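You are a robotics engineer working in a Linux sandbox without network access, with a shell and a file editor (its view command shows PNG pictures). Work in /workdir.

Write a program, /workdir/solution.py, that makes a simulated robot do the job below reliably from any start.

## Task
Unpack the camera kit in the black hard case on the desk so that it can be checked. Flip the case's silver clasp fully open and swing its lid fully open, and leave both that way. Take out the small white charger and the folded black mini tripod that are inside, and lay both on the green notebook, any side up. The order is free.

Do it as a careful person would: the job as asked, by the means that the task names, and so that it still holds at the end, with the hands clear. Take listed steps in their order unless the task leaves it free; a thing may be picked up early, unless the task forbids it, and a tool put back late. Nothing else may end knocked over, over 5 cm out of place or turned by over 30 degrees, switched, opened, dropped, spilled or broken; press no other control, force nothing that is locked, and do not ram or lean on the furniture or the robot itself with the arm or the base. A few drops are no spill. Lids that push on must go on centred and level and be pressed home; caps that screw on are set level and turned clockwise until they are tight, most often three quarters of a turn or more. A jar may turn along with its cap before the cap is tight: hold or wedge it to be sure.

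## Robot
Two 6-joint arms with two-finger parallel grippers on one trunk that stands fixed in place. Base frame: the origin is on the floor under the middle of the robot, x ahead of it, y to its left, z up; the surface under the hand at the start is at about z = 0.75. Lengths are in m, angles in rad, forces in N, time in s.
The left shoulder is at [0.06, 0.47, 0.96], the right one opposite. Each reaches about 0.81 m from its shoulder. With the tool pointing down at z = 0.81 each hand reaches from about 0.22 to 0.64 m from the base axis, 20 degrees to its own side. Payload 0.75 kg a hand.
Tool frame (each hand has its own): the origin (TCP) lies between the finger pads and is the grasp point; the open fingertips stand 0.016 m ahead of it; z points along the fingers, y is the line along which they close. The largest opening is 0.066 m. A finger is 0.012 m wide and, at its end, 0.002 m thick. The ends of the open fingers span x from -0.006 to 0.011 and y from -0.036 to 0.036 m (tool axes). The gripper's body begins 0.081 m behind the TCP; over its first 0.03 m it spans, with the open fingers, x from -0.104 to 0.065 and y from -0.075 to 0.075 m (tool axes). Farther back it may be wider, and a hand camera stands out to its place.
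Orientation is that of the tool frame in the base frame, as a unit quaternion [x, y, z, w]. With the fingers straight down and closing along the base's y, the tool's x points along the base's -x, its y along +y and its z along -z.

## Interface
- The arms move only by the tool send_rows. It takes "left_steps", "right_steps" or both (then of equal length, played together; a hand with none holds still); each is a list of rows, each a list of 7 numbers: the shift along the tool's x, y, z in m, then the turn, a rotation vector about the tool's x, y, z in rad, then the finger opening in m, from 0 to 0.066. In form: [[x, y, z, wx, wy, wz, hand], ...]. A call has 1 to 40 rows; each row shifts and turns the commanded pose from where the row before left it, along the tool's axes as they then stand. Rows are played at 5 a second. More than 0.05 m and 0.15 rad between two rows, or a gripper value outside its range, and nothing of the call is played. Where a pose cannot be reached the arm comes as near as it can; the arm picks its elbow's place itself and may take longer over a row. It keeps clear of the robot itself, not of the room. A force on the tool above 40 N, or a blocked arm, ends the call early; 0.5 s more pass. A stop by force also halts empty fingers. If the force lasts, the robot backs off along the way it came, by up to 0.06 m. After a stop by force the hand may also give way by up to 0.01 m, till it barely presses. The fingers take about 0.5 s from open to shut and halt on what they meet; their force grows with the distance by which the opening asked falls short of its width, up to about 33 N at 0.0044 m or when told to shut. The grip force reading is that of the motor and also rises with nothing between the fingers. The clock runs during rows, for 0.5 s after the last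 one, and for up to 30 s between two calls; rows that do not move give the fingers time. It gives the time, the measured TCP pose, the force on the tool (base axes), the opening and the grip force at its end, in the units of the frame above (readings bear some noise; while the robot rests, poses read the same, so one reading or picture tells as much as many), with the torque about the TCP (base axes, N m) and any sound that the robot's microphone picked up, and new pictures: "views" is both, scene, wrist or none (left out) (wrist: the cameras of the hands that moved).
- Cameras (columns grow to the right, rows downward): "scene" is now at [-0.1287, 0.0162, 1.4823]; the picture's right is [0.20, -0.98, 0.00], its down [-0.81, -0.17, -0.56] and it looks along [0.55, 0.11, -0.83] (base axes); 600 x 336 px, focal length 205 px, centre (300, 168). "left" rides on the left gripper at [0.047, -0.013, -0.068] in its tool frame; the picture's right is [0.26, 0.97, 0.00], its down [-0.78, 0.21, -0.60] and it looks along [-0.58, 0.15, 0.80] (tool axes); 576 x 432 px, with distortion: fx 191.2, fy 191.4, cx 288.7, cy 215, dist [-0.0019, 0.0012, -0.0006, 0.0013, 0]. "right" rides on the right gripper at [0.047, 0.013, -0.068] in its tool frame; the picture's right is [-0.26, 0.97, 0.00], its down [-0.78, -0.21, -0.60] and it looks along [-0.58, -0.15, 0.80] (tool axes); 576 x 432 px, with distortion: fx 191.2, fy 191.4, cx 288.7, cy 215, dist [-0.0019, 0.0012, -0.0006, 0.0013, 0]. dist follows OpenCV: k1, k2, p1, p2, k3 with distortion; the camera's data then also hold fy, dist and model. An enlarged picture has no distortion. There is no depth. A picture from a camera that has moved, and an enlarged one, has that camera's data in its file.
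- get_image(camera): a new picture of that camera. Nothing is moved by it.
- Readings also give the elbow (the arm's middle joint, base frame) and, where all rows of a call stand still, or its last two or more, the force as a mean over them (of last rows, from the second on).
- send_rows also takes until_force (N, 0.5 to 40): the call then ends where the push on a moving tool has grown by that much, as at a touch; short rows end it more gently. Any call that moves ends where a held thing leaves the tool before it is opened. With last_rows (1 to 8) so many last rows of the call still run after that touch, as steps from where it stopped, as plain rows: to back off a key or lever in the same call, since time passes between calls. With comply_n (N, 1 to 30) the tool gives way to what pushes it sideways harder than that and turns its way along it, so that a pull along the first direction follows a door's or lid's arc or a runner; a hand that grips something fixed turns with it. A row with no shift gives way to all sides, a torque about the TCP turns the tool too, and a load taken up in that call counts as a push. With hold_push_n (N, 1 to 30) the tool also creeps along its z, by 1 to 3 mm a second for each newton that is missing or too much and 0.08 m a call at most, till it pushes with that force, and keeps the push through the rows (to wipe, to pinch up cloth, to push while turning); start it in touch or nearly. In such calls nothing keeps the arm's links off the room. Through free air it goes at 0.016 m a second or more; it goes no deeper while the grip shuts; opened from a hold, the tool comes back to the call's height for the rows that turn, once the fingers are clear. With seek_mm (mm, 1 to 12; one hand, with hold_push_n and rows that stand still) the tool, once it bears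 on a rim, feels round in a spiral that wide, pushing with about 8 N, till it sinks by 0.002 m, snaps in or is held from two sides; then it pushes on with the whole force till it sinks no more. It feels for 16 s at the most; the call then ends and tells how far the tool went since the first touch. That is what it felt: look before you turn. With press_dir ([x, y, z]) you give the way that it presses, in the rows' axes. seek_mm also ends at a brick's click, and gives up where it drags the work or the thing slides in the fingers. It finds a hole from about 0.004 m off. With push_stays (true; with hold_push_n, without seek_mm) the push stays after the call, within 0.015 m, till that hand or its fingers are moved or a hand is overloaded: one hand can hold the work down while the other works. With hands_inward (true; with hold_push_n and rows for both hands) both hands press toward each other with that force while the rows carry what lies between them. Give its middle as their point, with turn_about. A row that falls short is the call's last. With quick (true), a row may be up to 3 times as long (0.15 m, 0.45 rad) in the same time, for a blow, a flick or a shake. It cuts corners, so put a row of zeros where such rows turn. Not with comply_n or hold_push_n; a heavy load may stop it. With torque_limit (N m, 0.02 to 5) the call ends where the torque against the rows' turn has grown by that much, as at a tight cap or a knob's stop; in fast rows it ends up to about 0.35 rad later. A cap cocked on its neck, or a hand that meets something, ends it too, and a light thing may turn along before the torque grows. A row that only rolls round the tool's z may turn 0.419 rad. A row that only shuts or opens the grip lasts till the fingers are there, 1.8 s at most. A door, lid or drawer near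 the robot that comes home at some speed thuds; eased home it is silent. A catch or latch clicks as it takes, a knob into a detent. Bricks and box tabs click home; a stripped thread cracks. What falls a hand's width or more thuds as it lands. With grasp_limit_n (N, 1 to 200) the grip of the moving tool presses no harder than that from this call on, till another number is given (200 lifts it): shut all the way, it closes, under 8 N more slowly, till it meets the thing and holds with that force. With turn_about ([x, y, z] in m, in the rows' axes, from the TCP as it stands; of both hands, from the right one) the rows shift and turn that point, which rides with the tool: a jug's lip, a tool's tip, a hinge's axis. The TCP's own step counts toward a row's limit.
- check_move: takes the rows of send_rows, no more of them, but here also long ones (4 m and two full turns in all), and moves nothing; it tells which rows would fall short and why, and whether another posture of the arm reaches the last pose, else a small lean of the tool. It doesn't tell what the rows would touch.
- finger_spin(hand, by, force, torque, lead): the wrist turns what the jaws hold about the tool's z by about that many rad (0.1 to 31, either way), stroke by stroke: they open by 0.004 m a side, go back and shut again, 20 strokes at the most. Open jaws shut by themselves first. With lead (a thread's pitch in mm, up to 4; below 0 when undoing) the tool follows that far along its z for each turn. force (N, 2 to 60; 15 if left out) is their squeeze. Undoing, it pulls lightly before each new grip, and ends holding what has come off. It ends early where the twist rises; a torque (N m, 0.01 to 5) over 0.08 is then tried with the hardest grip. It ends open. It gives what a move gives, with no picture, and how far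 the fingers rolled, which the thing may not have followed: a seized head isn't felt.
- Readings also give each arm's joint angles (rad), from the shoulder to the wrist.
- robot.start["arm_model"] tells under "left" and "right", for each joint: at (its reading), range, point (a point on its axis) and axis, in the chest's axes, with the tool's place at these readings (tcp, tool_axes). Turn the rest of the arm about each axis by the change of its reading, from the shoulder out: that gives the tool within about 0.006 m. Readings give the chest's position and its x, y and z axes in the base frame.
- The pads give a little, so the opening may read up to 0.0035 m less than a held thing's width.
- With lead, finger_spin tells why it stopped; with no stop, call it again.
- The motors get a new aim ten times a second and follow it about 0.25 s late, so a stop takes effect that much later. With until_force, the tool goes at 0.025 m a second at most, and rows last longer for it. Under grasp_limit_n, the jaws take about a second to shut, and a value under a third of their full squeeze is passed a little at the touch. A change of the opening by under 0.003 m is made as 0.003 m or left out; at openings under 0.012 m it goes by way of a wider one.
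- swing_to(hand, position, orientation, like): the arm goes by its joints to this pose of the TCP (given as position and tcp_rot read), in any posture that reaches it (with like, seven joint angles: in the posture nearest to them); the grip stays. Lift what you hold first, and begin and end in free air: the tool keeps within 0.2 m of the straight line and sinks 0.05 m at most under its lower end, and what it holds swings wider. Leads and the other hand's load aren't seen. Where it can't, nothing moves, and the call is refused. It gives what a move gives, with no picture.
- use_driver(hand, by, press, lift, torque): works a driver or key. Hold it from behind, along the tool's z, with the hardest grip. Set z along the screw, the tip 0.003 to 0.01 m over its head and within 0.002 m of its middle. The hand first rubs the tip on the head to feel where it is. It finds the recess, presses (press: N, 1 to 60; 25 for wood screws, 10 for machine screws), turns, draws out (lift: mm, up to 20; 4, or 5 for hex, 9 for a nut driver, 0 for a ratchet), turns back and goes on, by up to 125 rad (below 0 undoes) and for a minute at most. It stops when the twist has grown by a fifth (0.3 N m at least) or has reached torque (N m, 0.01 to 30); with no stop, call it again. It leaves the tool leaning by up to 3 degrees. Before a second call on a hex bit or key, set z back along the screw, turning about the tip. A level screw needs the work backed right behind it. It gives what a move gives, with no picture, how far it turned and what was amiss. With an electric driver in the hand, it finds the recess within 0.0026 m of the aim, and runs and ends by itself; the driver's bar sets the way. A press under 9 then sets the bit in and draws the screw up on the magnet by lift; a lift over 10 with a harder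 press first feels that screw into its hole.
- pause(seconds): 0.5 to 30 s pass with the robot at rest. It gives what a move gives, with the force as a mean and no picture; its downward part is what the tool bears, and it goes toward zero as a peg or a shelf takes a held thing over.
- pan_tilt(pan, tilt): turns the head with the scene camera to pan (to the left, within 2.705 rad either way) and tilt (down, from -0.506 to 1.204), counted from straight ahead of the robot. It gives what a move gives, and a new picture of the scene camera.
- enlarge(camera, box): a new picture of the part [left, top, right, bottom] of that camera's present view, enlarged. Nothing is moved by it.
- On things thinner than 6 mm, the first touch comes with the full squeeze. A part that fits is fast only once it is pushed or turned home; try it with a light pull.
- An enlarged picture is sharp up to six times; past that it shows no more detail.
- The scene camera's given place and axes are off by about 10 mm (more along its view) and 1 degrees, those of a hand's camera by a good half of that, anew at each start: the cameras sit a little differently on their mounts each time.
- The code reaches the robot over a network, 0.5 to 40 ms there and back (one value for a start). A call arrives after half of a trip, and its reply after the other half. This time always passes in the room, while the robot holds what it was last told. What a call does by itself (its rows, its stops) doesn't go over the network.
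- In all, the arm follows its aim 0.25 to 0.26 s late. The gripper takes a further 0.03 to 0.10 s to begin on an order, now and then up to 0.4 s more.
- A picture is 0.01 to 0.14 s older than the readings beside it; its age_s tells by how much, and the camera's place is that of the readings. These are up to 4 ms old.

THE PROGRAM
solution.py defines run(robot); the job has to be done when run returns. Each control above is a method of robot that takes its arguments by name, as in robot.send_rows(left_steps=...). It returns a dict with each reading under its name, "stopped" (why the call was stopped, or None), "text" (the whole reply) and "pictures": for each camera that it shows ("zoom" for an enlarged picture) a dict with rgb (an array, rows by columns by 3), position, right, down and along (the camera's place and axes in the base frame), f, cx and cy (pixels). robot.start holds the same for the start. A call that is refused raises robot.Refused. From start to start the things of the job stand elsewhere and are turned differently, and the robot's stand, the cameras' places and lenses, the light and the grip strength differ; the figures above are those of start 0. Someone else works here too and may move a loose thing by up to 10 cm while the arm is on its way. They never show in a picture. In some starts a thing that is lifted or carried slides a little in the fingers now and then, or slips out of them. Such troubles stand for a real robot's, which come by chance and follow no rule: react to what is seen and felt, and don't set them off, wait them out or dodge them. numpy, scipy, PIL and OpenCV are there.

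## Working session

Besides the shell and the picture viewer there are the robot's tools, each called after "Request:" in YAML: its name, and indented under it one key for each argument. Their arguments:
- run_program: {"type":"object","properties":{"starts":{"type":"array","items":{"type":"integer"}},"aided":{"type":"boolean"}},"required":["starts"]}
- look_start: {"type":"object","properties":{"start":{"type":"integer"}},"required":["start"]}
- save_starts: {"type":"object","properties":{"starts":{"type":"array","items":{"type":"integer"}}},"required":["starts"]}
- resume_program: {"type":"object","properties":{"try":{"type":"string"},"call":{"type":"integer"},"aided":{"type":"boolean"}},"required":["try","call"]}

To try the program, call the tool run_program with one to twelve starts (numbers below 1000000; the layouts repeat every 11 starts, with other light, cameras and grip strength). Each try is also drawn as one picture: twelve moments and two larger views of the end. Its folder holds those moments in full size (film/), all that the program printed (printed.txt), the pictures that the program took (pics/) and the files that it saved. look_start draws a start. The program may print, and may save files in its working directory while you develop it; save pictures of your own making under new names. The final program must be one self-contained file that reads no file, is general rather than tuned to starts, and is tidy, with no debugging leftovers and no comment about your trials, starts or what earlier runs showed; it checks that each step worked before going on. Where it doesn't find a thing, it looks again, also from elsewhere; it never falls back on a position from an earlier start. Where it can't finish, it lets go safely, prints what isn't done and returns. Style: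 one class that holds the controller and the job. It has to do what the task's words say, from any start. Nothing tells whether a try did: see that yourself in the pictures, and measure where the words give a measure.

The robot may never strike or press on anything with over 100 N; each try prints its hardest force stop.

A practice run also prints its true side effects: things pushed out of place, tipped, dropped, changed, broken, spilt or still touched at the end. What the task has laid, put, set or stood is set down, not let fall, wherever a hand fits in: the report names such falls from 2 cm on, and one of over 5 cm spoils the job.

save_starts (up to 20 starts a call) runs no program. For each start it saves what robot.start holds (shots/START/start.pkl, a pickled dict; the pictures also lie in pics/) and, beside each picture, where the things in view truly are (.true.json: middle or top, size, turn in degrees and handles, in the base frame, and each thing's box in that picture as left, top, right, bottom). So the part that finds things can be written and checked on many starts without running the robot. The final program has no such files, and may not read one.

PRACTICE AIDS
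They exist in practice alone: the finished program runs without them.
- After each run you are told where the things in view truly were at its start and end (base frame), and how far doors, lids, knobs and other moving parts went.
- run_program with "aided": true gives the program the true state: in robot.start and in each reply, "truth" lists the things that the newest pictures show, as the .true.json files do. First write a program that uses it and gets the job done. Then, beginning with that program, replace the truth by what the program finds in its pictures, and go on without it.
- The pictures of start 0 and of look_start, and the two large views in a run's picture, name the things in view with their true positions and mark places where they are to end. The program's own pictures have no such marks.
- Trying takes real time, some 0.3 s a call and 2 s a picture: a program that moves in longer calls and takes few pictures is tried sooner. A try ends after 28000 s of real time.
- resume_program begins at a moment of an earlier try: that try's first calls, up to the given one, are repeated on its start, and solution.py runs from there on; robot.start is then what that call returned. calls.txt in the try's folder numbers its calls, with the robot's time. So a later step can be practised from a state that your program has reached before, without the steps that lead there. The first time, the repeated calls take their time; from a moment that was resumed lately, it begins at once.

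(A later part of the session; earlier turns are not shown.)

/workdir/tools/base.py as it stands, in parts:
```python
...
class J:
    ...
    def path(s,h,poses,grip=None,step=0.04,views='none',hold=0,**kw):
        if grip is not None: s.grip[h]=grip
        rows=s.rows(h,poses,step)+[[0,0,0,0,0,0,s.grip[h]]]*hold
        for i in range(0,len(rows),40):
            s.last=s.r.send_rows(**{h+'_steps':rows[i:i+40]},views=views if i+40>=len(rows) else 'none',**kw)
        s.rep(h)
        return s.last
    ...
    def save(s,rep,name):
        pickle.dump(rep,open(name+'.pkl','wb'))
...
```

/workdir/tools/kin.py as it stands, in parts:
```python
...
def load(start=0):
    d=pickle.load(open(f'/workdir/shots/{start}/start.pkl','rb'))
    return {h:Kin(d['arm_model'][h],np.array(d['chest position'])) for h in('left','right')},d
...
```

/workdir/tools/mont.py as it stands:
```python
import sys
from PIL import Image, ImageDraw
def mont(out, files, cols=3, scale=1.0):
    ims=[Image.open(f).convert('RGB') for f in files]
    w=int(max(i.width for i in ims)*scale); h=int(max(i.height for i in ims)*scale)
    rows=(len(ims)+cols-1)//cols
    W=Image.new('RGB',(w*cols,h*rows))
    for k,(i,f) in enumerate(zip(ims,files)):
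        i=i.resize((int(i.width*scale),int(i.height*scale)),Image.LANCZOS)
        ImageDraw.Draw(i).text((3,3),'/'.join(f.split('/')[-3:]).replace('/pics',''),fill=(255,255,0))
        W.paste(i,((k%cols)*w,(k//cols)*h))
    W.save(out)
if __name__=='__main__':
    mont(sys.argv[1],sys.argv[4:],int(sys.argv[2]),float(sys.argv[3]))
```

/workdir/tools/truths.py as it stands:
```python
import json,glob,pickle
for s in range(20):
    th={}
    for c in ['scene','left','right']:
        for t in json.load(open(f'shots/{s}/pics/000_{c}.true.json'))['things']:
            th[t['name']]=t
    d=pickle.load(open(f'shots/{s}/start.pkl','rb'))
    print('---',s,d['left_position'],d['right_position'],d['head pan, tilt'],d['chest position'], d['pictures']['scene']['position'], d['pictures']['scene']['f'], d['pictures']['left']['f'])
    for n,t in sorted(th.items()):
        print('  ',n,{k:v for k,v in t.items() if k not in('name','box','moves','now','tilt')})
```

```bash
cd /workdir; python tools/truths.py | head -70 | cut -c1-260; python tools/mont.py viz/scenes.png 3 1.0 $(for i in 0 1 2 3 4 5 6 7 8 9 10 11; do echo shots/$i/pics/000_scene.png; done)
```

```text
--- 0 [0.2647, 0.1188, 1.1242] [0.2667, -0.1139, 1.1246] [0.204, 0.972] [0.0001, -0.0001, 0.9598] [-0.1287  0.0162  1.4823] 204.6 191.2
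   hard case {'centre': [0.36, 0.096, 0.789], 'size': [0.115, 0.198, 0.079], 'yaw': 0.0, 'foot_top_z': [0.75, 0.829]}
   hard case clasp {'centre': [0.36, -0.003, 0.826], 'handles': [[0.36, -0.009, 0.839]], 'axis': [1.0, 0.0, 0.0], 'pivot': [0.36, 0.0, 0.813], 'shut_open': [0.0, 100.0]}
   hard case lid {'centre': [0.36, 0.099, 0.849], 'handles': [[0.36, 0.0, 0.834]], 'axis': [-1.0, 0.0, 0.0], 'pivot': [0.36, 0.196, 0.829], 'shut_open': [0.0, 115.0]}
   notebook {'centre': [0.327, -0.307, 0.756], 'size': [0.155, 0.21, 0.013], 'yaw': -88.0, 'foot_top_z': [0.75, 0.763]}
--- 1 [0.2883, 0.2057, 1.1251] [0.285, -0.0567, 1.1235] [0.014, 1.131] [-0.0, -0.0, 0.9601] [-1.3960e-01  9.0000e-04  1.4706e+00] 212.9 191.2
   hard case {'centre': [0.36, 0.146, 0.789], 'size': [0.115, 0.198, 0.079], 'yaw': 0.0, 'foot_top_z': [0.75, 0.829]}
   hard case clasp {'centre': [0.36, 0.047, 0.826], 'handles': [[0.36, 0.041, 0.839]], 'axis': [1.0, 0.0, 0.0], 'pivot': [0.36, 0.05, 0.813], 'shut_open': [0.0, 100.0]}
   hard case lid {'centre': [0.36, 0.149, 0.849], 'handles': [[0.36, 0.05, 0.834]], 'axis': [-1.0, 0.0, 0.0], 'pivot': [0.36, 0.246, 0.829], 'shut_open': [0.0, 115.0]}
   notebook {'centre': [0.326, -0.221, 0.756], 'size': [0.155, 0.21, 0.013], 'yaw': 159.0, 'foot_top_z': [0.75, 0.763]}
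--- 2 [0.2586, 0.1319, 1.1253] [0.2681, -0.1107, 1.1245] [0.134, 1.028] [-0.0, 0.0, 0.96] [-0.132   0.0101  1.4778] 241.4 191.2
   hard case {'centre': [0.36, 0.096, 0.789], 'size': [0.115, 0.198, 0.079], 'yaw': 0.0, 'foot_top_z': [0.75, 0.829]}
   hard case clasp {'centre': [0.36, -0.003, 0.826], 'handles': [[0.36, -0.009, 0.839]], 'axis': [1.0, 0.0, 0.0], 'pivot': [0.36, 0.0, 0.813], 'shut_open': [0.0, 100.0]}
   hard case lid {'centre': [0.36, 0.099, 0.849], 'handles': [[0.36, 0.0, 0.834]], 'axis': [-1.0, 0.0, 0.0], 'pivot': [0.36, 0.196, 0.829], 'shut_open': [0.0, 115.0]}
   notebook {'centre': [0.397, -0.291, 0.756], 'size': [0.155, 0.21, 0.013], 'yaw': -7.0, 'foot_top_z': [0.75, 0.763]}
--- 3 [0.3037, 0.1838, 1.1513] [0.2806, -0.075, 1.1241] [0.099, 0.859] [0.0, 0.0, 0.9599] [-0.1199  0.0087  1.4917] 218.5 191.2
   hard case {'centre': [0.36, 0.146, 0.789], 'size': [0.115, 0.198, 0.079], 'yaw': 0.0, 'foot_top_z': [0.75, 0.829]}
   hard case clasp {'centre': [0.36, 0.047, 0.826], 'handles': [[0.36, 0.041, 0.839]], 'axis': [1.0, 0.0, 0.0], 'pivot': [0.36, 0.05, 0.813], 'shut_open': [0.0, 100.0]}
   hard case lid {'centre': [0.36, 0.149, 0.849], 'handles': [[0.36, 0.05, 0.834]], 'axis': [-1.0, 0.0, 0.0], 'pivot': [0.36, 0.246, 0.829], 'shut_open': [0.0, 115.0]}
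   notebook {'centre': [0.364, -0.16, 0.756], 'size': [0.155, 0.21, 0.013], 'yaw': -124.0, 'foot_top_z': [0.75, 0.763]}
--- 4 [0.2873, 0.2077, 1.1651] [0.2867, -0.0443, 1.123] [0.279, 1.112] [-0.0, -0.0, 0.9602] [-0.1408  0.0189  1.4718] 209.6 191.2
   hard case {'centre': [0.36, 0.146, 0.789], 'size': [0.115, 0.198, 0.079], 'yaw': 0.0, 'foot_top_z': [0.75, 0.829]}
   hard case clasp {'centre': [0.36, 0.047, 0.826], 'handles': [[0.36, 0.041, 0.839]], 'axis': [1.0, 0.0, 0.0], 'pivot': [0.36, 0.05, 0.813], 'shut_open': [0.0, 100.0]}
   hard case lid {'centre': [0.36, 0.149, 0.849], 'handles': [[0.36, 0.05, 0.834]], 'axis': [-1.0, 0.0, 0.0], 'pivot': [0.36, 0.246, 0.829], 'shut_open': [0.0, 115.0]}
   notebook {'centre': [0.36, -0.249, 0.756], 'size': [0.155, 0.21, 0.013], 'yaw': -139.0, 'foot_top_z': [0.75, 0.763]}
--- 5 [0.2984, 0.1907, 1.125] [0.3008, -0.47, 1.1582] [-0.143, 0.941] [-0.0002, 0.0, 0.9602] [-0.1192 -0.0126  1.4757] 222.1 191.2
   hard case {'centre': [0.41, 0.146, 0.789], 'size': [0.115, 0.198, 0.079], 'yaw': 0.0, 'foot_top_z': [0.75, 0.829]}
   hard case clasp {'centre': [0.41, 0.047, 0.826], 'handles': [[0.41, 0.041, 0.839]], 'axis': [1.0, 0.0, 0.0], 'pivot': [0.41, 0.05, 0.813], 'shut_open': [0.0, 100.0]}
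   hard case lid {'centre': [0.41, 0.149, 0.849], 'handles': [[0.41, 0.05, 0.834]], 'axis': [-1.0, 0.0, 0.0], 'pivot': [0.41, 0.246, 0.829], 'shut_open': [0.0, 115.0]}
   notebook {'centre': [0.345, -0.189, 0.756], 'size': [0.155, 0.21, 0.013], 'yaw': -21.0, 'foot_top_z': [0.75, 0.763]}
--- 6 [0.3009, 0.1868, 1.125] [0.2797, -0.078, 1.1237] [-0.04, 0.986] [-0.0002, -0.0001, 0.9601] [-0.1282 -0.0032  1.4812] 259.4 191.2
   hard case {'centre': [0.36, 0.146, 0.789], 'size': [0.115, 0.198, 0.079], 'yaw': 0.0, 'foot_top_z': [0.75, 0.829]}
   hard case clasp {'centre': [0.36, 0.047, 0.826], 'handles': [[0.36, 0.041, 0.839]], 'axis': [1.0, 0.0, 0.0], 'pivot': [0.36, 0.05, 0.813], 'shut_open': [0.0, 100.0]}
   hard case lid {'centre': [0.36, 0.149, 0.849], 'handles': [[0.36, 0.05, 0.834]], 'axis': [-1.0, 0.0, 0.0], 'pivot': [0.36, 0.246, 0.829], 'shut_open': [0.0, 115.0]}
   notebook {'centre': [0.305, -0.18, 0.756], 'size': [0.155, 0.21, 0.013], 'yaw': -169.0, 'foot_top_z': [0.75, 0.763]}
--- 7 [0.3061, 0.179, 1.1245] [0.2596, -0.1294, 1.1248] [-0.185, 0.935] [0.0001, 0.0001, 0.9599] [-0.1259 -0.0152  1.4853] 238.8 191.2
   hard case {'centre': [0.36, 0.096, 0.789], 'size': [0.115, 0.198, 0.079], 'yaw': 0.0, 'foot_top_z': [0.75, 0.829]}
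   hard case clasp {'centre': [0.36, -0.003, 0.826], 'handles': [[0.36, -0.009, 0.839]], 'axis': [1.0, 0.0, 0.0], 'pivot': [0.36, 0.0, 0.813], 'shut_open': [0.0, 100.0]}
   hard case lid {'centre': [0.36, 0.099, 0.849], 'handles': [[0.36, 0.0, 0.834]], 'axis': [-1.0, 0.0, 0.0], 'pivot': [0.36, 0.196, 0.829], 'shut_open': [0.0, 115.0]}
   notebook {'centre': [0.318, -0.336, 0.756], 'size': [0.155, 0.21, 0.013], 'yaw': -144.0, 'foot_top_z': [0.75, 0.763]}
--- 8 [0.2611, 0.127, 1.1242] [0.2688, -0.1103, 1.1244] [-0.016, 1.021] [0.0001, -0.0002, 0.9601] [-1.3070e-01 -1.2000e-03  1.4784e+00] 200.3 191.2
   hard case {'centre': [0.36, 0.096, 0.789], 'size': [0.115, 0.198, 0.079], 'yaw': 0.0, 'foot_top_z': [0.75, 0.829]}
   hard case clasp {'centre': [0.36, -0.003, 0.826], 'handles': [[0.36, -0.009, 0.839]], 'axis': [1.0, 0.0, 0.0], 'pivot': [0.36, 0.0, 0.813], 'shut_open': [0.0, 100.0]}
   hard case lid {'centre': [0.36, 0.099, 0.849], 'handles': [[0.36, 0.0, 0.834]], 'axis': [-1.0, 0.0, 0.0], 'pivot': [0.36, 0.196, 0.829], 'shut_open': [0.0, 115.0]}
   notebook {'centre': [0.344, -0.303, 0.756], 'size': [0.155, 0.21, 0.013], 'yaw': 131.0, 'foot_top_z': [0.75, 0.763]}
--- 9 [0.2685, 0.1087, 1.1248] [0.2813, -0.0723, 1.1243] [-0.209, 1.08] [-0.0001, -0.0, 0.9599] [-0.137  -0.0149  1.474 ] 265.1 191.2
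   hard case {'centre': [0.36, 0.096, 0.789], 'size': [0.115, 0.198, 0.079], 'yaw': 0.0, 'foot_top_z': [0.75, 0.829]}
   hard case clasp {'centre': [0.36, -0.003, 0.826], 'handles': [[0.36, -0.009, 0.839]], 'axis': [1.0, 0.0, 0.0], 'pivot': [0.36, 0.0, 0.813], 'shut_open': [0.0, 100.0]}
   hard case lid {'centre': [0.36, 0.099, 0.849], 'handles': [[0.36, 0.0, 0.834]], 'axis': [-1.0, 0.0, 0.0], 'pivot': [0.36, 0.196, 0.829], 'shut_open': [0.0, 115.0]}
   notebook {'centre': [0.3, -0.221, 0.756], 'size': [0.155, 0.21, 0.013], 'yaw': -21.0, 'foot_top_z': [0.75, 0.763]}
--- 10 [0.2949, 0.1968, 1.125] [0.2821, -0.0669, 1.1242] [0.014, 1.082] [0.0001, -0.0, 0.96] [-1.356e-01  1.100e-03  1.474e+00] 247.8 191.2
   hard case {'centre': [0.36, 0.146, 0.789], 'size': [0.115, 0.198, 0.079], 'yaw': 0.0, 'foot_top_z': [0.75, 0.829]}
   hard case clasp {'centre': [0.36, 0.047, 0.826], 'handles': [[0.36, 0.041, 0.839]], 'axis': [1.0, 0.0, 0.0], 'pivot': [0.36, 0.05, 0.813], 'shut_open': [0.0, 100.0]}
   hard case lid {'centre': [0.36, 0.149, 0.849], 'handles': [[0.36, 0.05, 0.834]], 'axis': [-1.0, 0.0, 0.0], 'pivot': [0.36, 0.246, 0.829], 'shut_open': [0.0, 115.0]}
   notebook {'centre': [0.295, -0.085, 0.756], 'size': [0.155, 0.21, 0.013], 'yaw': -170.0, 'foot_top_z': [0.75, 0.763]}
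--- 11 [0.2585, 0.1317, 1.1242] [0.2699, -0.1065, 1.1244] [-0.272, 0.829] [-0.0, -0.0001, 0.96] [-0.1208 -0.024   1.4944] 248.2 191.2
   hard case {'centre': [0.36, 0.096, 0.789], 'size': [0.115, 0.198, 0.079], 'yaw': 0.0, 'foot_top_z': [0.75, 0.829]}
   hard case clasp {'centre': [0.36, -0.003, 0.826], 'handles': [[0.36, -0.009, 0.839]], 'axis': [1.0, 0.0, 0.0], 'pivot': [0.36, 0.0, 0.813], 'shut_open': [0.0, 100.0]}
   hard case lid {'centre': [0.36, 0.099, 0.849], 'handles': [[0.36, 0.0, 0.834]], 'axis': [-1.0, 0.0, 0.0], 'pivot': [0.36, 0.196, 0.829], 'shut_open': [0.0, 115.0]}
   notebook {'centre': [0.327, -0.307, 0.756], 'size': [0.155, 0.21, 0.013], 'yaw': -88.0, 'foot_top_z': [0.75, 0.763]}
--- 12 [0.2973, 0.1928, 1.1249] [0.2871, -0.0446, 1.1231] [0.045, 0.969] [-0.0001, -0.0, 0.96] [-0.127   0.0037  1.4825] 205.4 191.2
   hard case {'centre': [0.36, 0.146, 0.789], 'size': [0.115, 0.198, 0.079], 'yaw': 0.0, 'foot_top_z': [0.75, 0.829]}
   hard case clasp {'centre': [0.36, 0.047, 0.826], 'handles': [[0.36, 0.041, 0.839]], 'axis': [1.0, 0.0, 0.0], 'pivot': [0.36, 0.05, 0.813], 'shut_open': [0.0, 100.0]}
   hard case lid {'centre': [0.36, 0.149, 0.849], 'handles': [[0.36, 0.05, 0.834]], 'axis': [-1.0, 0.0, 0.0], 'pivot': [0.36, 0.246, 0.829], 'shut_open': [0.0, 115.0]}
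   notebook {'centre': [0.326, -0.221, 0.756], 'size': [0.155, 0.21, 0.013], 'yaw': 159.0, 'foot_top_z': [0.75, 0.763]}
--- 13 [0.3083, 0.1748, 1.125] [0.2765, -0.0884, 1.124] [0.059, 1.093] [0.0001, -0.0001, 0.96] [-0.1366  0.0043  1.4732] 230.0 191.2
   hard case {'centre': [0.36, 0.096, 0.789], 'size': [0.115, 0.198, 0.079], 'yaw': 0.0, 'foot_top_z': [0.75, 0.829]}
   hard case clasp {'centre': [0.36, -0.003, 0.826], 'handles': [[0.36, -0.009, 0.839]], 'axis': [1.0, 0.0, 0.0], 'pivot': [0.36, 0.0, 0.813], 'shut_open': [0.0, 100.0]}
   hard case lid {'centre': [0.36, 0.099, 0.849], 'handles': [[0.36, 0.0, 0.834]], 'axis': [-1.0, 0.0, 0.0], 'pivot': [0.36, 0.196, 0.829], 'shut_open': [0.0, 115.0]}
   notebook {'centre': [0.397, -0.291, 0.756], 'size': [0.155, 0.21, 0.013], 'yaw': -7.0, 'foot_top_z': [0.75, 0.763]}
```

View /workdir/viz/scenes.png

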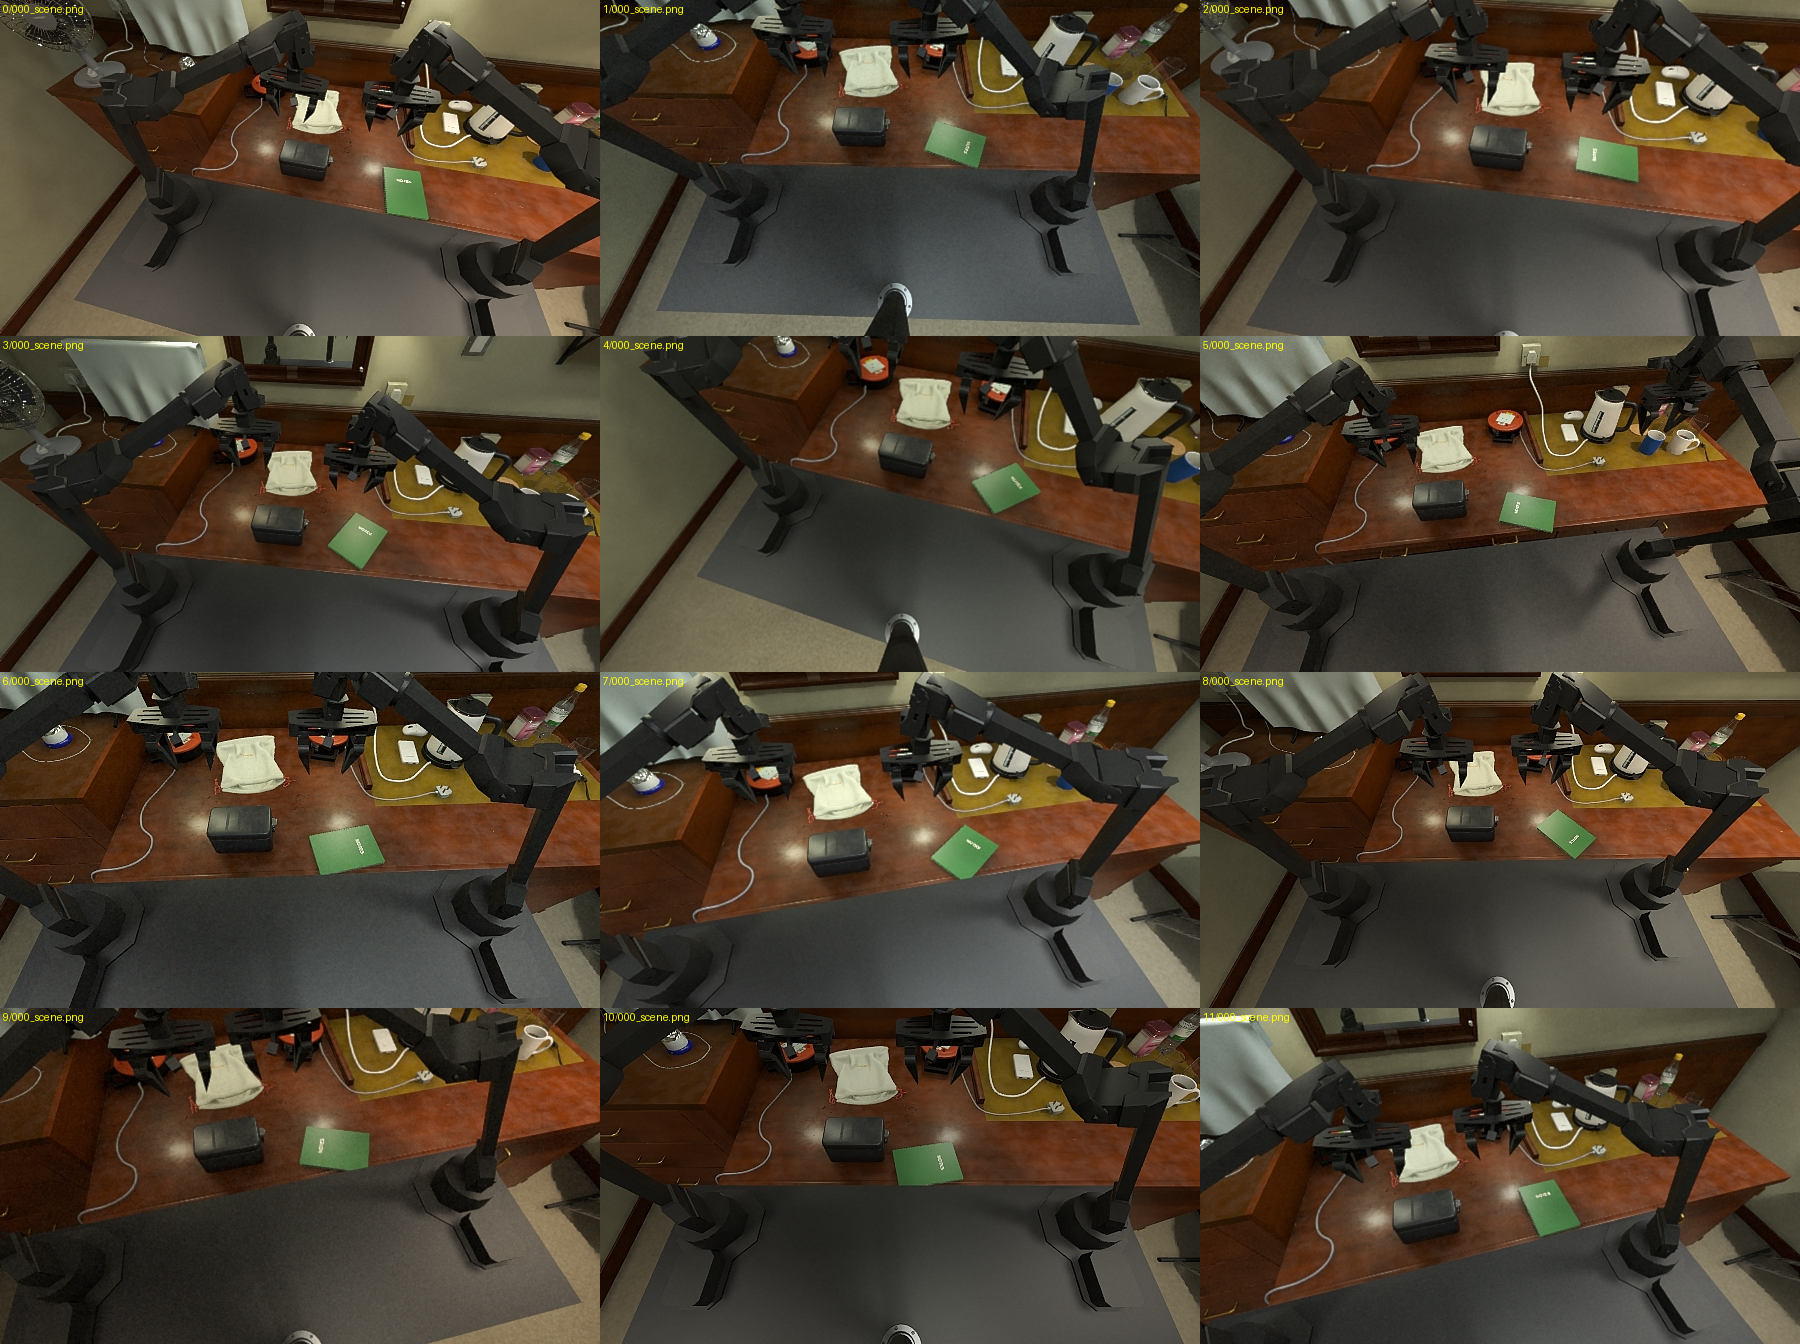

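```bash
cd /workdir; ls runs/*/pics/*left*.png runs/*/pics/*right*.png | head -80; ls runs/009_start6 runs/008_start0; cat runs/009_start6/calls.txt | head -30
```

```text
runs/002_start0/pics/000_left.png
runs/002_start0/pics/000_right.png
runs/002_start0/pics/004_right.png
runs/002_start0/pics/005_right.png
runs/002_start0/pics/007_right.png
runs/002_start0/pics/009_right.png
runs/002_start0/pics/010_right.png
runs/003_start6/pics/000_left.png
runs/003_start6/pics/000_right.png
runs/003_start6/pics/082_right.png
runs/003_start6/pics/091_right.png
runs/003_start6/pics/102_right.png
runs/003_start6/pics/112_right.png
runs/003_start6/pics/124_right.png
runs/004_start0/pics/000_left.png
runs/004_start0/pics/000_right.png
runs/004_start0/pics/006_right.png
runs/004_start0/pics/012_right.png
runs/004_start0/pics/014_right.png
runs/004_start0/pics/016_right.png
runs/004_start0/pics/018_right.png
runs/004_start0/pics/020_right.png
runs/004_start0/pics/022_right.png
runs/004_start0/pics/025_right.png
runs/004_start0/pics/027_right.png
runs/004_start0/pics/029_right.png
runs/004_start0/pics/031_right.png
runs/005_start0/pics/032_right.png
runs/005_start0/pics/040_right.png
runs/005_start0/pics/042_right.png
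runs/005_start0/pics/044_right.png
runs/005_start0/pics/046_right.png
runs/005_start0/pics/048_right.png
runs/005_start0/pics/050_right.png
runs/005_start0/pics/058_right.png
runs/005_start0/pics/062_right.png
runs/005_start0/pics/064_right.png
runs/005_start0/pics/066_right.png
runs/005_start0/pics/069_right.png
runs/005_start0/pics/071_right.png
runs/005_start0/pics/073_right.png
runs/006_start0/pics/075_right.png
runs/006_start0/pics/078_right.png
runs/006_start0/pics/080_right.png
runs/006_start0/pics/082_right.png
runs/006_start0/pics/084_right.png
runs/006_start0/pics/087_right.png
runs/007_start0/pics/089_right.png
runs/007_start0/pics/095_right.png
runs/007_start0/pics/100_right.png
runs/007_start0/pics/102_right.png
runs/007_start0/pics/104_right.png
runs/007_start0/pics/107_right.png
runs/007_start0/pics/109_right.png
runs/007_start0/pics/111_right.png
runs/007_start0/pics/113_right.png
runs/007_start0/pics/116_right.png
runs/007_start0/pics/118_right.png
runs/007_start0/pics/120_right.png
runs/007_start0/pics/122_right.png
runs/007_start0/pics/125_right.png
runs/008_start0/pics/115_right.png
runs/008_start0/pics/124_left.png
runs/008_start0/pics/128_left.png
runs/008_start0/pics/132_left.png
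runs/008_start0/pics/136_left.png
runs/008_start0/pics/140_left.png
runs/008_start0/pics/144_left.png
runs/008_start0/pics/147_left.png
runs/008_start0/pics/150_left.png
runs/008_start0/pics/154_left.png
runs/008_start0/pics/157_left.png
runs/008_start0/pics/161_right.png
runs/008_start0/pics/164_right.png
runs/009_start6/pics/000_left.png
runs/009_start6/pics/000_right.png
runs/009_start6/pics/006_right.png
runs/009_start6/pics/011_right.png
runs/009_start6/pics/017_right.png
runs/009_start6/pics/020_right.png
runs/008_start0:
calls.txt
film
film.png
log.pkl
pics
printed.txt
solution.py

runs/009_start6:
calls.txt
f_m.pkl
f_n.pkl
f_x.pkl
f_x0.pkl
f_x30.pkl
f_y.pkl
film
film.png
log.pkl
pics
printed.txt
solution.py
w_m.pkl
w_n.pkl
w_x.pkl
w_y.pkl
1 1.4 s send_rows
2 1.4 s enlarge
3 4.9 s send_rows
4 6.0 s send_rows
5 6.7 s send_rows
6 6.8 s enlarge
7 6.8 s enlarge
8 9.1 s send_rows
9 10.2 s send_rows
10 10.9 s send_rows
11 10.9 s enlarge
12 10.9 s enlarge
13 13.3 s send_rows
14 14.4 s send_rows
15 15.1 s send_rows
16 15.1 s enlarge
17 15.1 s enlarge
18 16.9 s send_rows
19 16.9 s enlarge
20 18.6 s send_rows
21 18.6 s enlarge
22 21.0 s send_rows
23 22.1 s send_rows
24 22.8 s send_rows
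25 22.8 s enlarge
26 22.8 s enlarge
```

```bash
cd /workdir; python tools/mont.py viz/m.png 3 1.0 runs/002_start0/pics/004_right.png runs/004_start0/pics/006_right.png runs/004_start0/pics/014_right.png runs/005_start0/pics/040_right.png runs/007_start0/pics/100_right.png runs/008_start0/pics/115_right.png runs/008_start0/pics/124_left.png runs/008_start0/pics/128_left.png runs/008_start0/pics/150_left.png runs/008_start0/pics/154_left.png runs/008_start0/pics/157_left.png runs/008_start0/pics/164_right.png
```

```text
(no output)
```

View /workdir/viz/m.png

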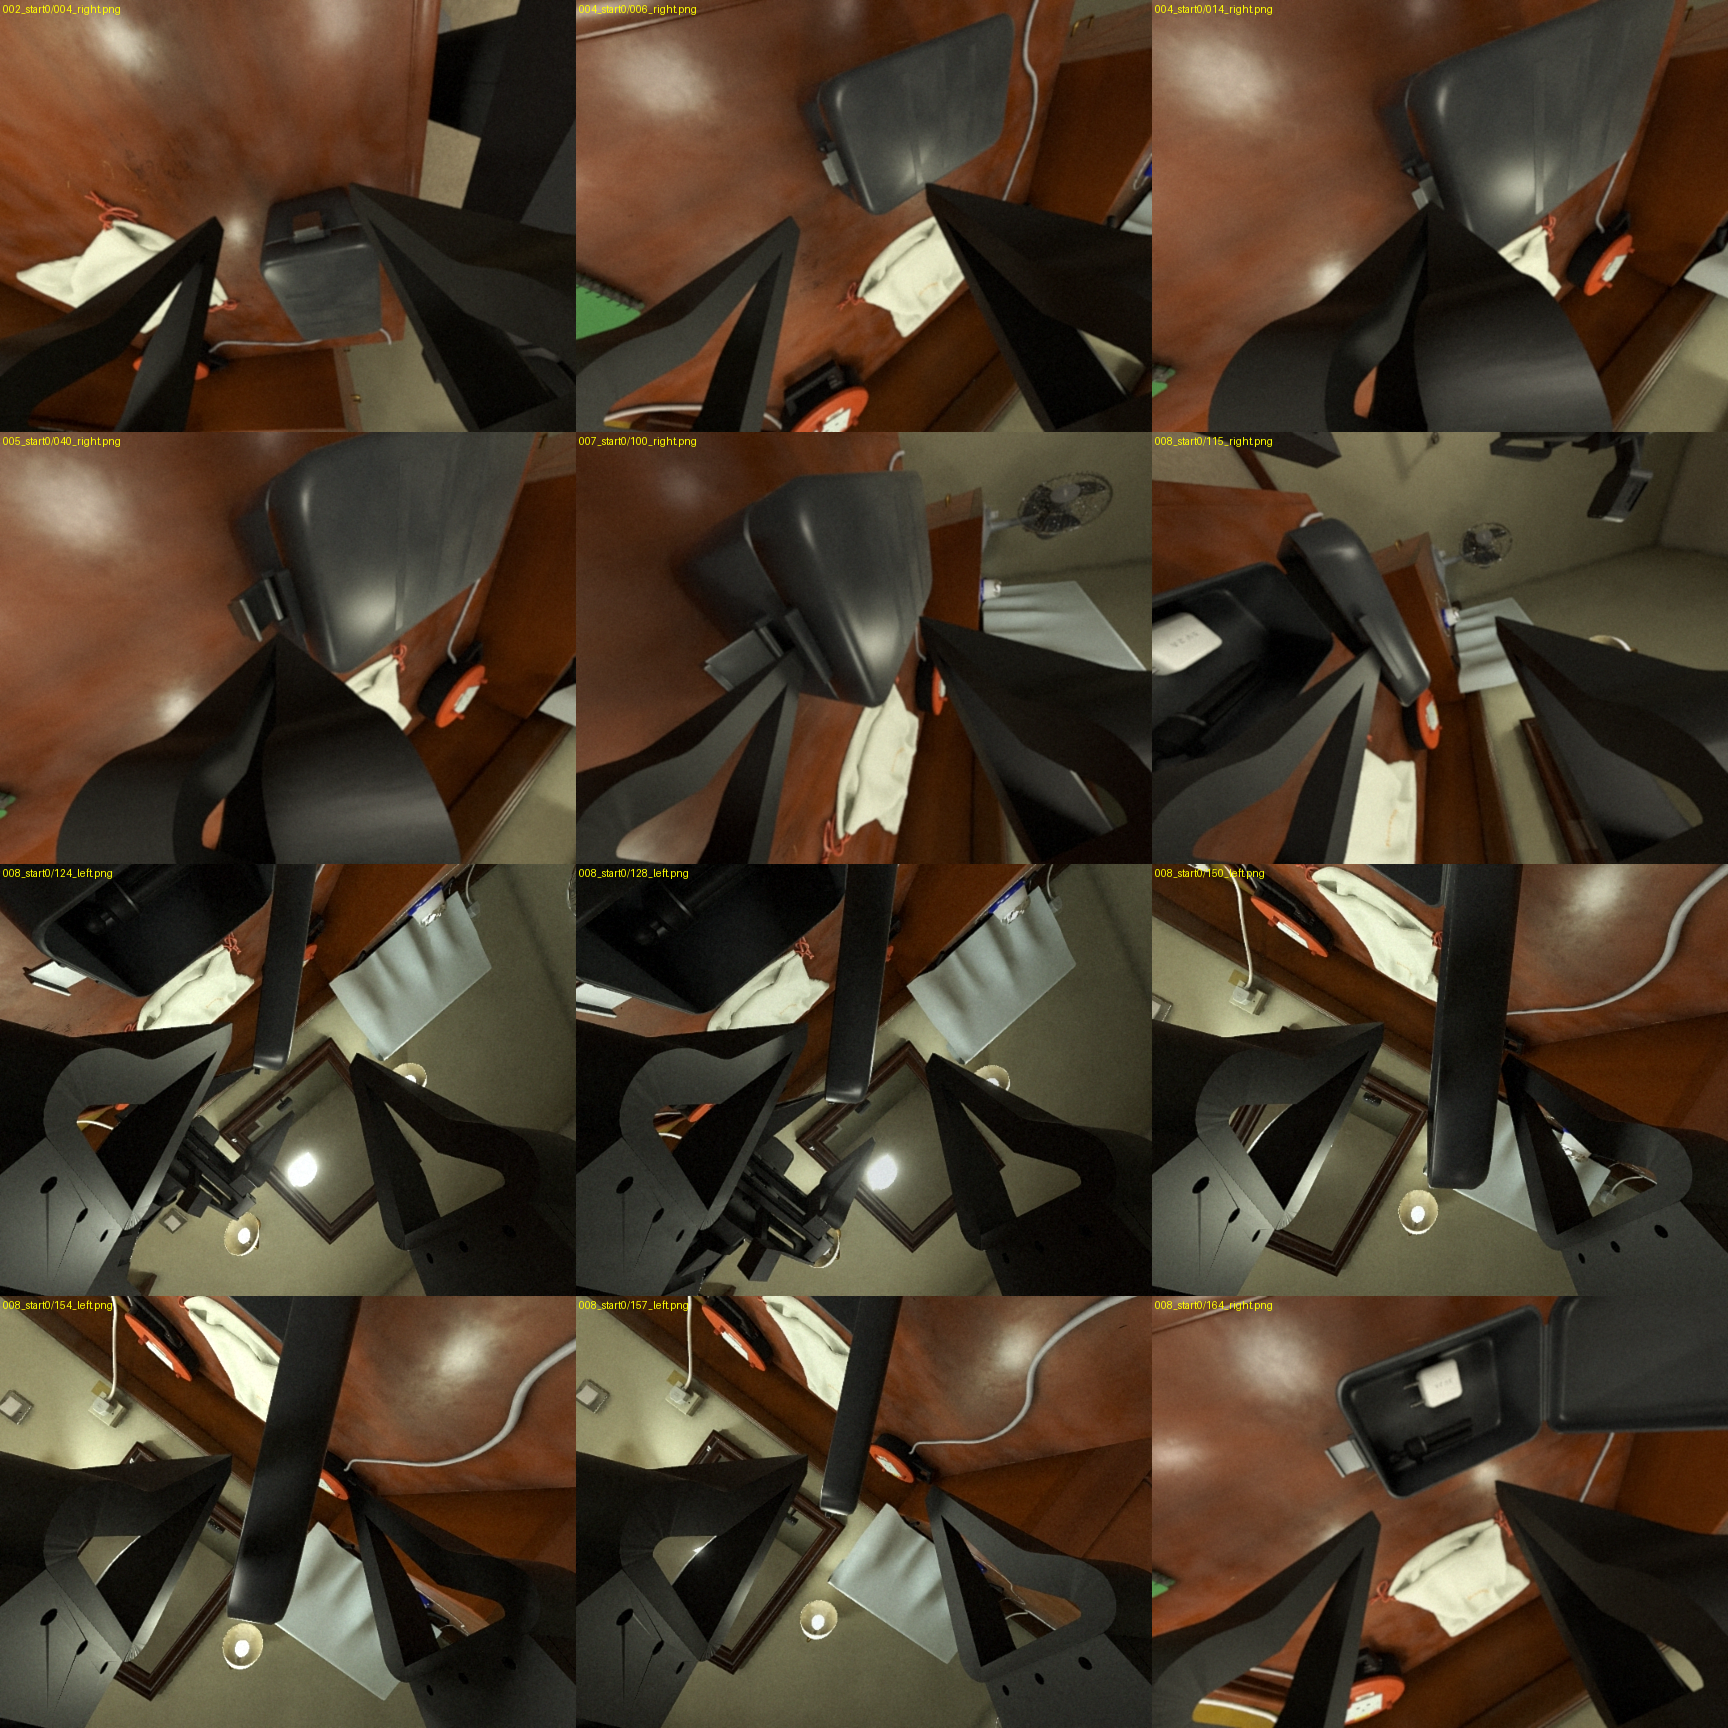

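```bash
cd /workdir; cat > /tmp/a.py <<'E'
import sys; sys.path.insert(0,'tools')
from kin import *
K,d=load(0)
print(d.keys())
print(d['arm_model']['left'])
print({k:(v if k!='rgb' else v.shape) for k,v in d['pictures']['left'].items()})
print({k:(v if k!='rgb' else v.shape) for k,v in d['pictures']['scene'].items()})
for s in range(6):
    K,d=load(s)
    for h in ('left','right'):
        c=d['pictures'][h]; R=Rot.from_quat(d[h+'_tcp_rot']).as_matrix()
        print(s,h,R.T@(c['position']-d[h+'_position']),R.T@c['along'],R.T@c['right'],c['f'],c['fy'],c['cx'],c['cy'],c['dist'])
E
python /tmp/a.py; python - <<'E'
from PIL import Image
W=Image.new('RGB',(4*450,6*240))
for s in range(12):
    for k,h in enumerate(('left','right')):
        im=Image.open(f'/workdir/shots/{s}/pics/000_{h}.png').crop((138,130,438,290)).resize((450,240),Image.LANCZOS)
        W.paste(im,((s%2*2+k)*450,s//2*240))
W.save('/workdir/viz/m.png')
E
```

```text
dict_keys(['stopped', 'text', 'time', 'left_position', 'left_tcp_rot', 'left_force', 'left_wrist_torque', 'left_opening', 'left_gripper_force', 'left_joint angles', 'left_elbow', 'right_position', 'right_tcp_rot', 'right_force', 'right_wrist_torque', 'right_opening', 'right_gripper_force', 'right_joint angles', 'right_elbow', 'chest position', 'chest axes', 'head pan, tilt', 'pictures', 'arm_model'])
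{'at': [1.04231, 0.20979, 0.0, 1.08088, 0.00244, 1.86401, 1.04126], 'range': [[-3.05433, 3.05433], [-1.81514, 1.22173], [0.0, 0.0], [0.03491, 3.10669], [-3.05433, 3.05433], [-1.8326, 2.19911], [-3.05433, 3.05433]], 'point': [[0.06, 0.47, -0.048], [0.06, 0.47, 0.0], [0.06, 0.47, 0.0], [0.1209, 0.3658, 0.281], [0.2178, 0.1998, 0.3363], [0.2662, 0.1168, 0.364], [0.2653, 0.1178, 0.2592]], 'axis': [[0.0, 0.0, -1.0], [0.8636, 0.5042, 0.0], [0.0, 0.0, 0.0], [0.8636, 0.5042, 0.0], [-0.4846, 0.8299, -0.2765], [0.8639, 0.5036, -0.0024], [0.0086, -0.0101, 0.9999]], 'slides': [False, False, False, False, False, False, False], 'tcp': [0.2646, 0.1188, 0.1642], 'tool_axes': [[-1.0, 0.001, 0.0078], [0.001, 0.9999, 0.0101], [-0.0078, 0.0101, -0.9999]]}
{'position': array([0.2182, 0.1055, 1.1924]), 'right': array([-0.2556,  0.9667,  0.0121]), 'down': array([0.7806, 0.199 , 0.5924]), 'along': array([ 0.5703,  0.1609, -0.8055]), 'f': 191.2, 'cx': 288.7, 'cy': 215.0, 'fy': 191.4, 'dist': array([-0.0019,  0.0012, -0.0006,  0.0013,  0.    ]), 'model': 'radial', 'age_s': 0.039, 'rgb': (432, 576, 3)}
{'position': array([-0.1287,  0.0162,  1.4823]), 'right': array([ 0.2021, -0.9794,  0.    ]), 'down': array([-0.809 , -0.167 , -0.5635]), 'along': array([ 0.5519,  0.1139, -0.8261]), 'f': 204.6, 'cx': 300.0, 'cy': 168.0, 'age_s': 0.023, 'rgb': (336, 600, 3)}
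0 left [ 0.0469 -0.0127 -0.068 ] [-0.5748  0.154   0.8036] [ 0.2576  0.9663 -0.0009] 191.2 191.4 288.7 215.0 [-0.0019  0.0012 -0.0006  0.0013  0.    ]
0 right [ 0.0475  0.0127 -0.067 ] [-0.5769 -0.1524  0.8025] [-0.2563  0.9666 -0.0007] 191.2 191.4 288.7 215.0 [-0.0019  0.0012 -0.0006  0.0013  0.    ]
1 left [ 0.0482 -0.012  -0.0681] [-0.5757  0.1498  0.8037] [0.2548 0.967  0.0023] 191.2 191.4 288.7 215.0 [-0.0019  0.0012 -0.0006  0.0013  0.    ]
1 right [ 0.0473  0.0124 -0.0665] [-0.5757 -0.154   0.8031] [-0.256   0.9667  0.0019] 191.2 191.4 288.7 215.0 [-0.0019  0.0012 -0.0006  0.0013  0.    ]
2 left [ 0.047  -0.0129 -0.0679] [-0.5758  0.1525  0.8032] [0.257  0.9664 0.0007] 191.2 191.4 288.7 215.0 [-0.0019  0.0012 -0.0006  0.0013  0.    ]
2 right [ 0.0477  0.0127 -0.0666] [-0.5773 -0.1535  0.8019] [-0.2549  0.967   0.0015] 191.2 191.4 288.7 215.0 [-0.0019  0.0012 -0.0006  0.0013  0.    ]
3 left [ 0.0471 -0.0126 -0.0677] [-0.5793  0.1548  0.8003] [ 0.257   0.9664 -0.0008] 191.2 191.4 288.7 215.0 [-0.0019  0.0012 -0.0006  0.0013  0.    ]
3 right [ 0.0479  0.0124 -0.0666] [-0.5784 -0.1517  0.8016] [-0.2553  0.9669 -0.0011] 191.2 191.4 288.7 215.0 [-0.0019  0.0012 -0.0006  0.0013  0.    ]
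4 left [ 0.0478 -0.0138 -0.068 ] [-0.578   0.1499  0.8022] [0.2542 0.9671 0.0024] 191.2 191.4 288.7 215.0 [-0.0019  0.0012 -0.0006  0.0013  0.    ]
4 right [ 0.0475  0.0129 -0.0665] [-0.5787 -0.1538  0.8009] [-0.2568  0.9665 -0.0001] 191.2 191.4 288.7 215.0 [-0.0019  0.0012 -0.0006  0.0013  0.    ]
5 left [ 0.0477 -0.0131 -0.0678] [-0.577   0.1524  0.8024] [0.2567 0.9664 0.001 ] 191.2 191.4 288.7 215.0 [-0.0019  0.0012 -0.0006  0.0013  0.    ]
5 right [ 0.0474  0.0127 -0.0669] [-0.5757 -0.1526  0.8032] [-0.2538  0.9672  0.0018] 191.2 191.4 288.7 215.0 [-0.0019  0.0012 -0.0006  0.0013  0.    ]
```

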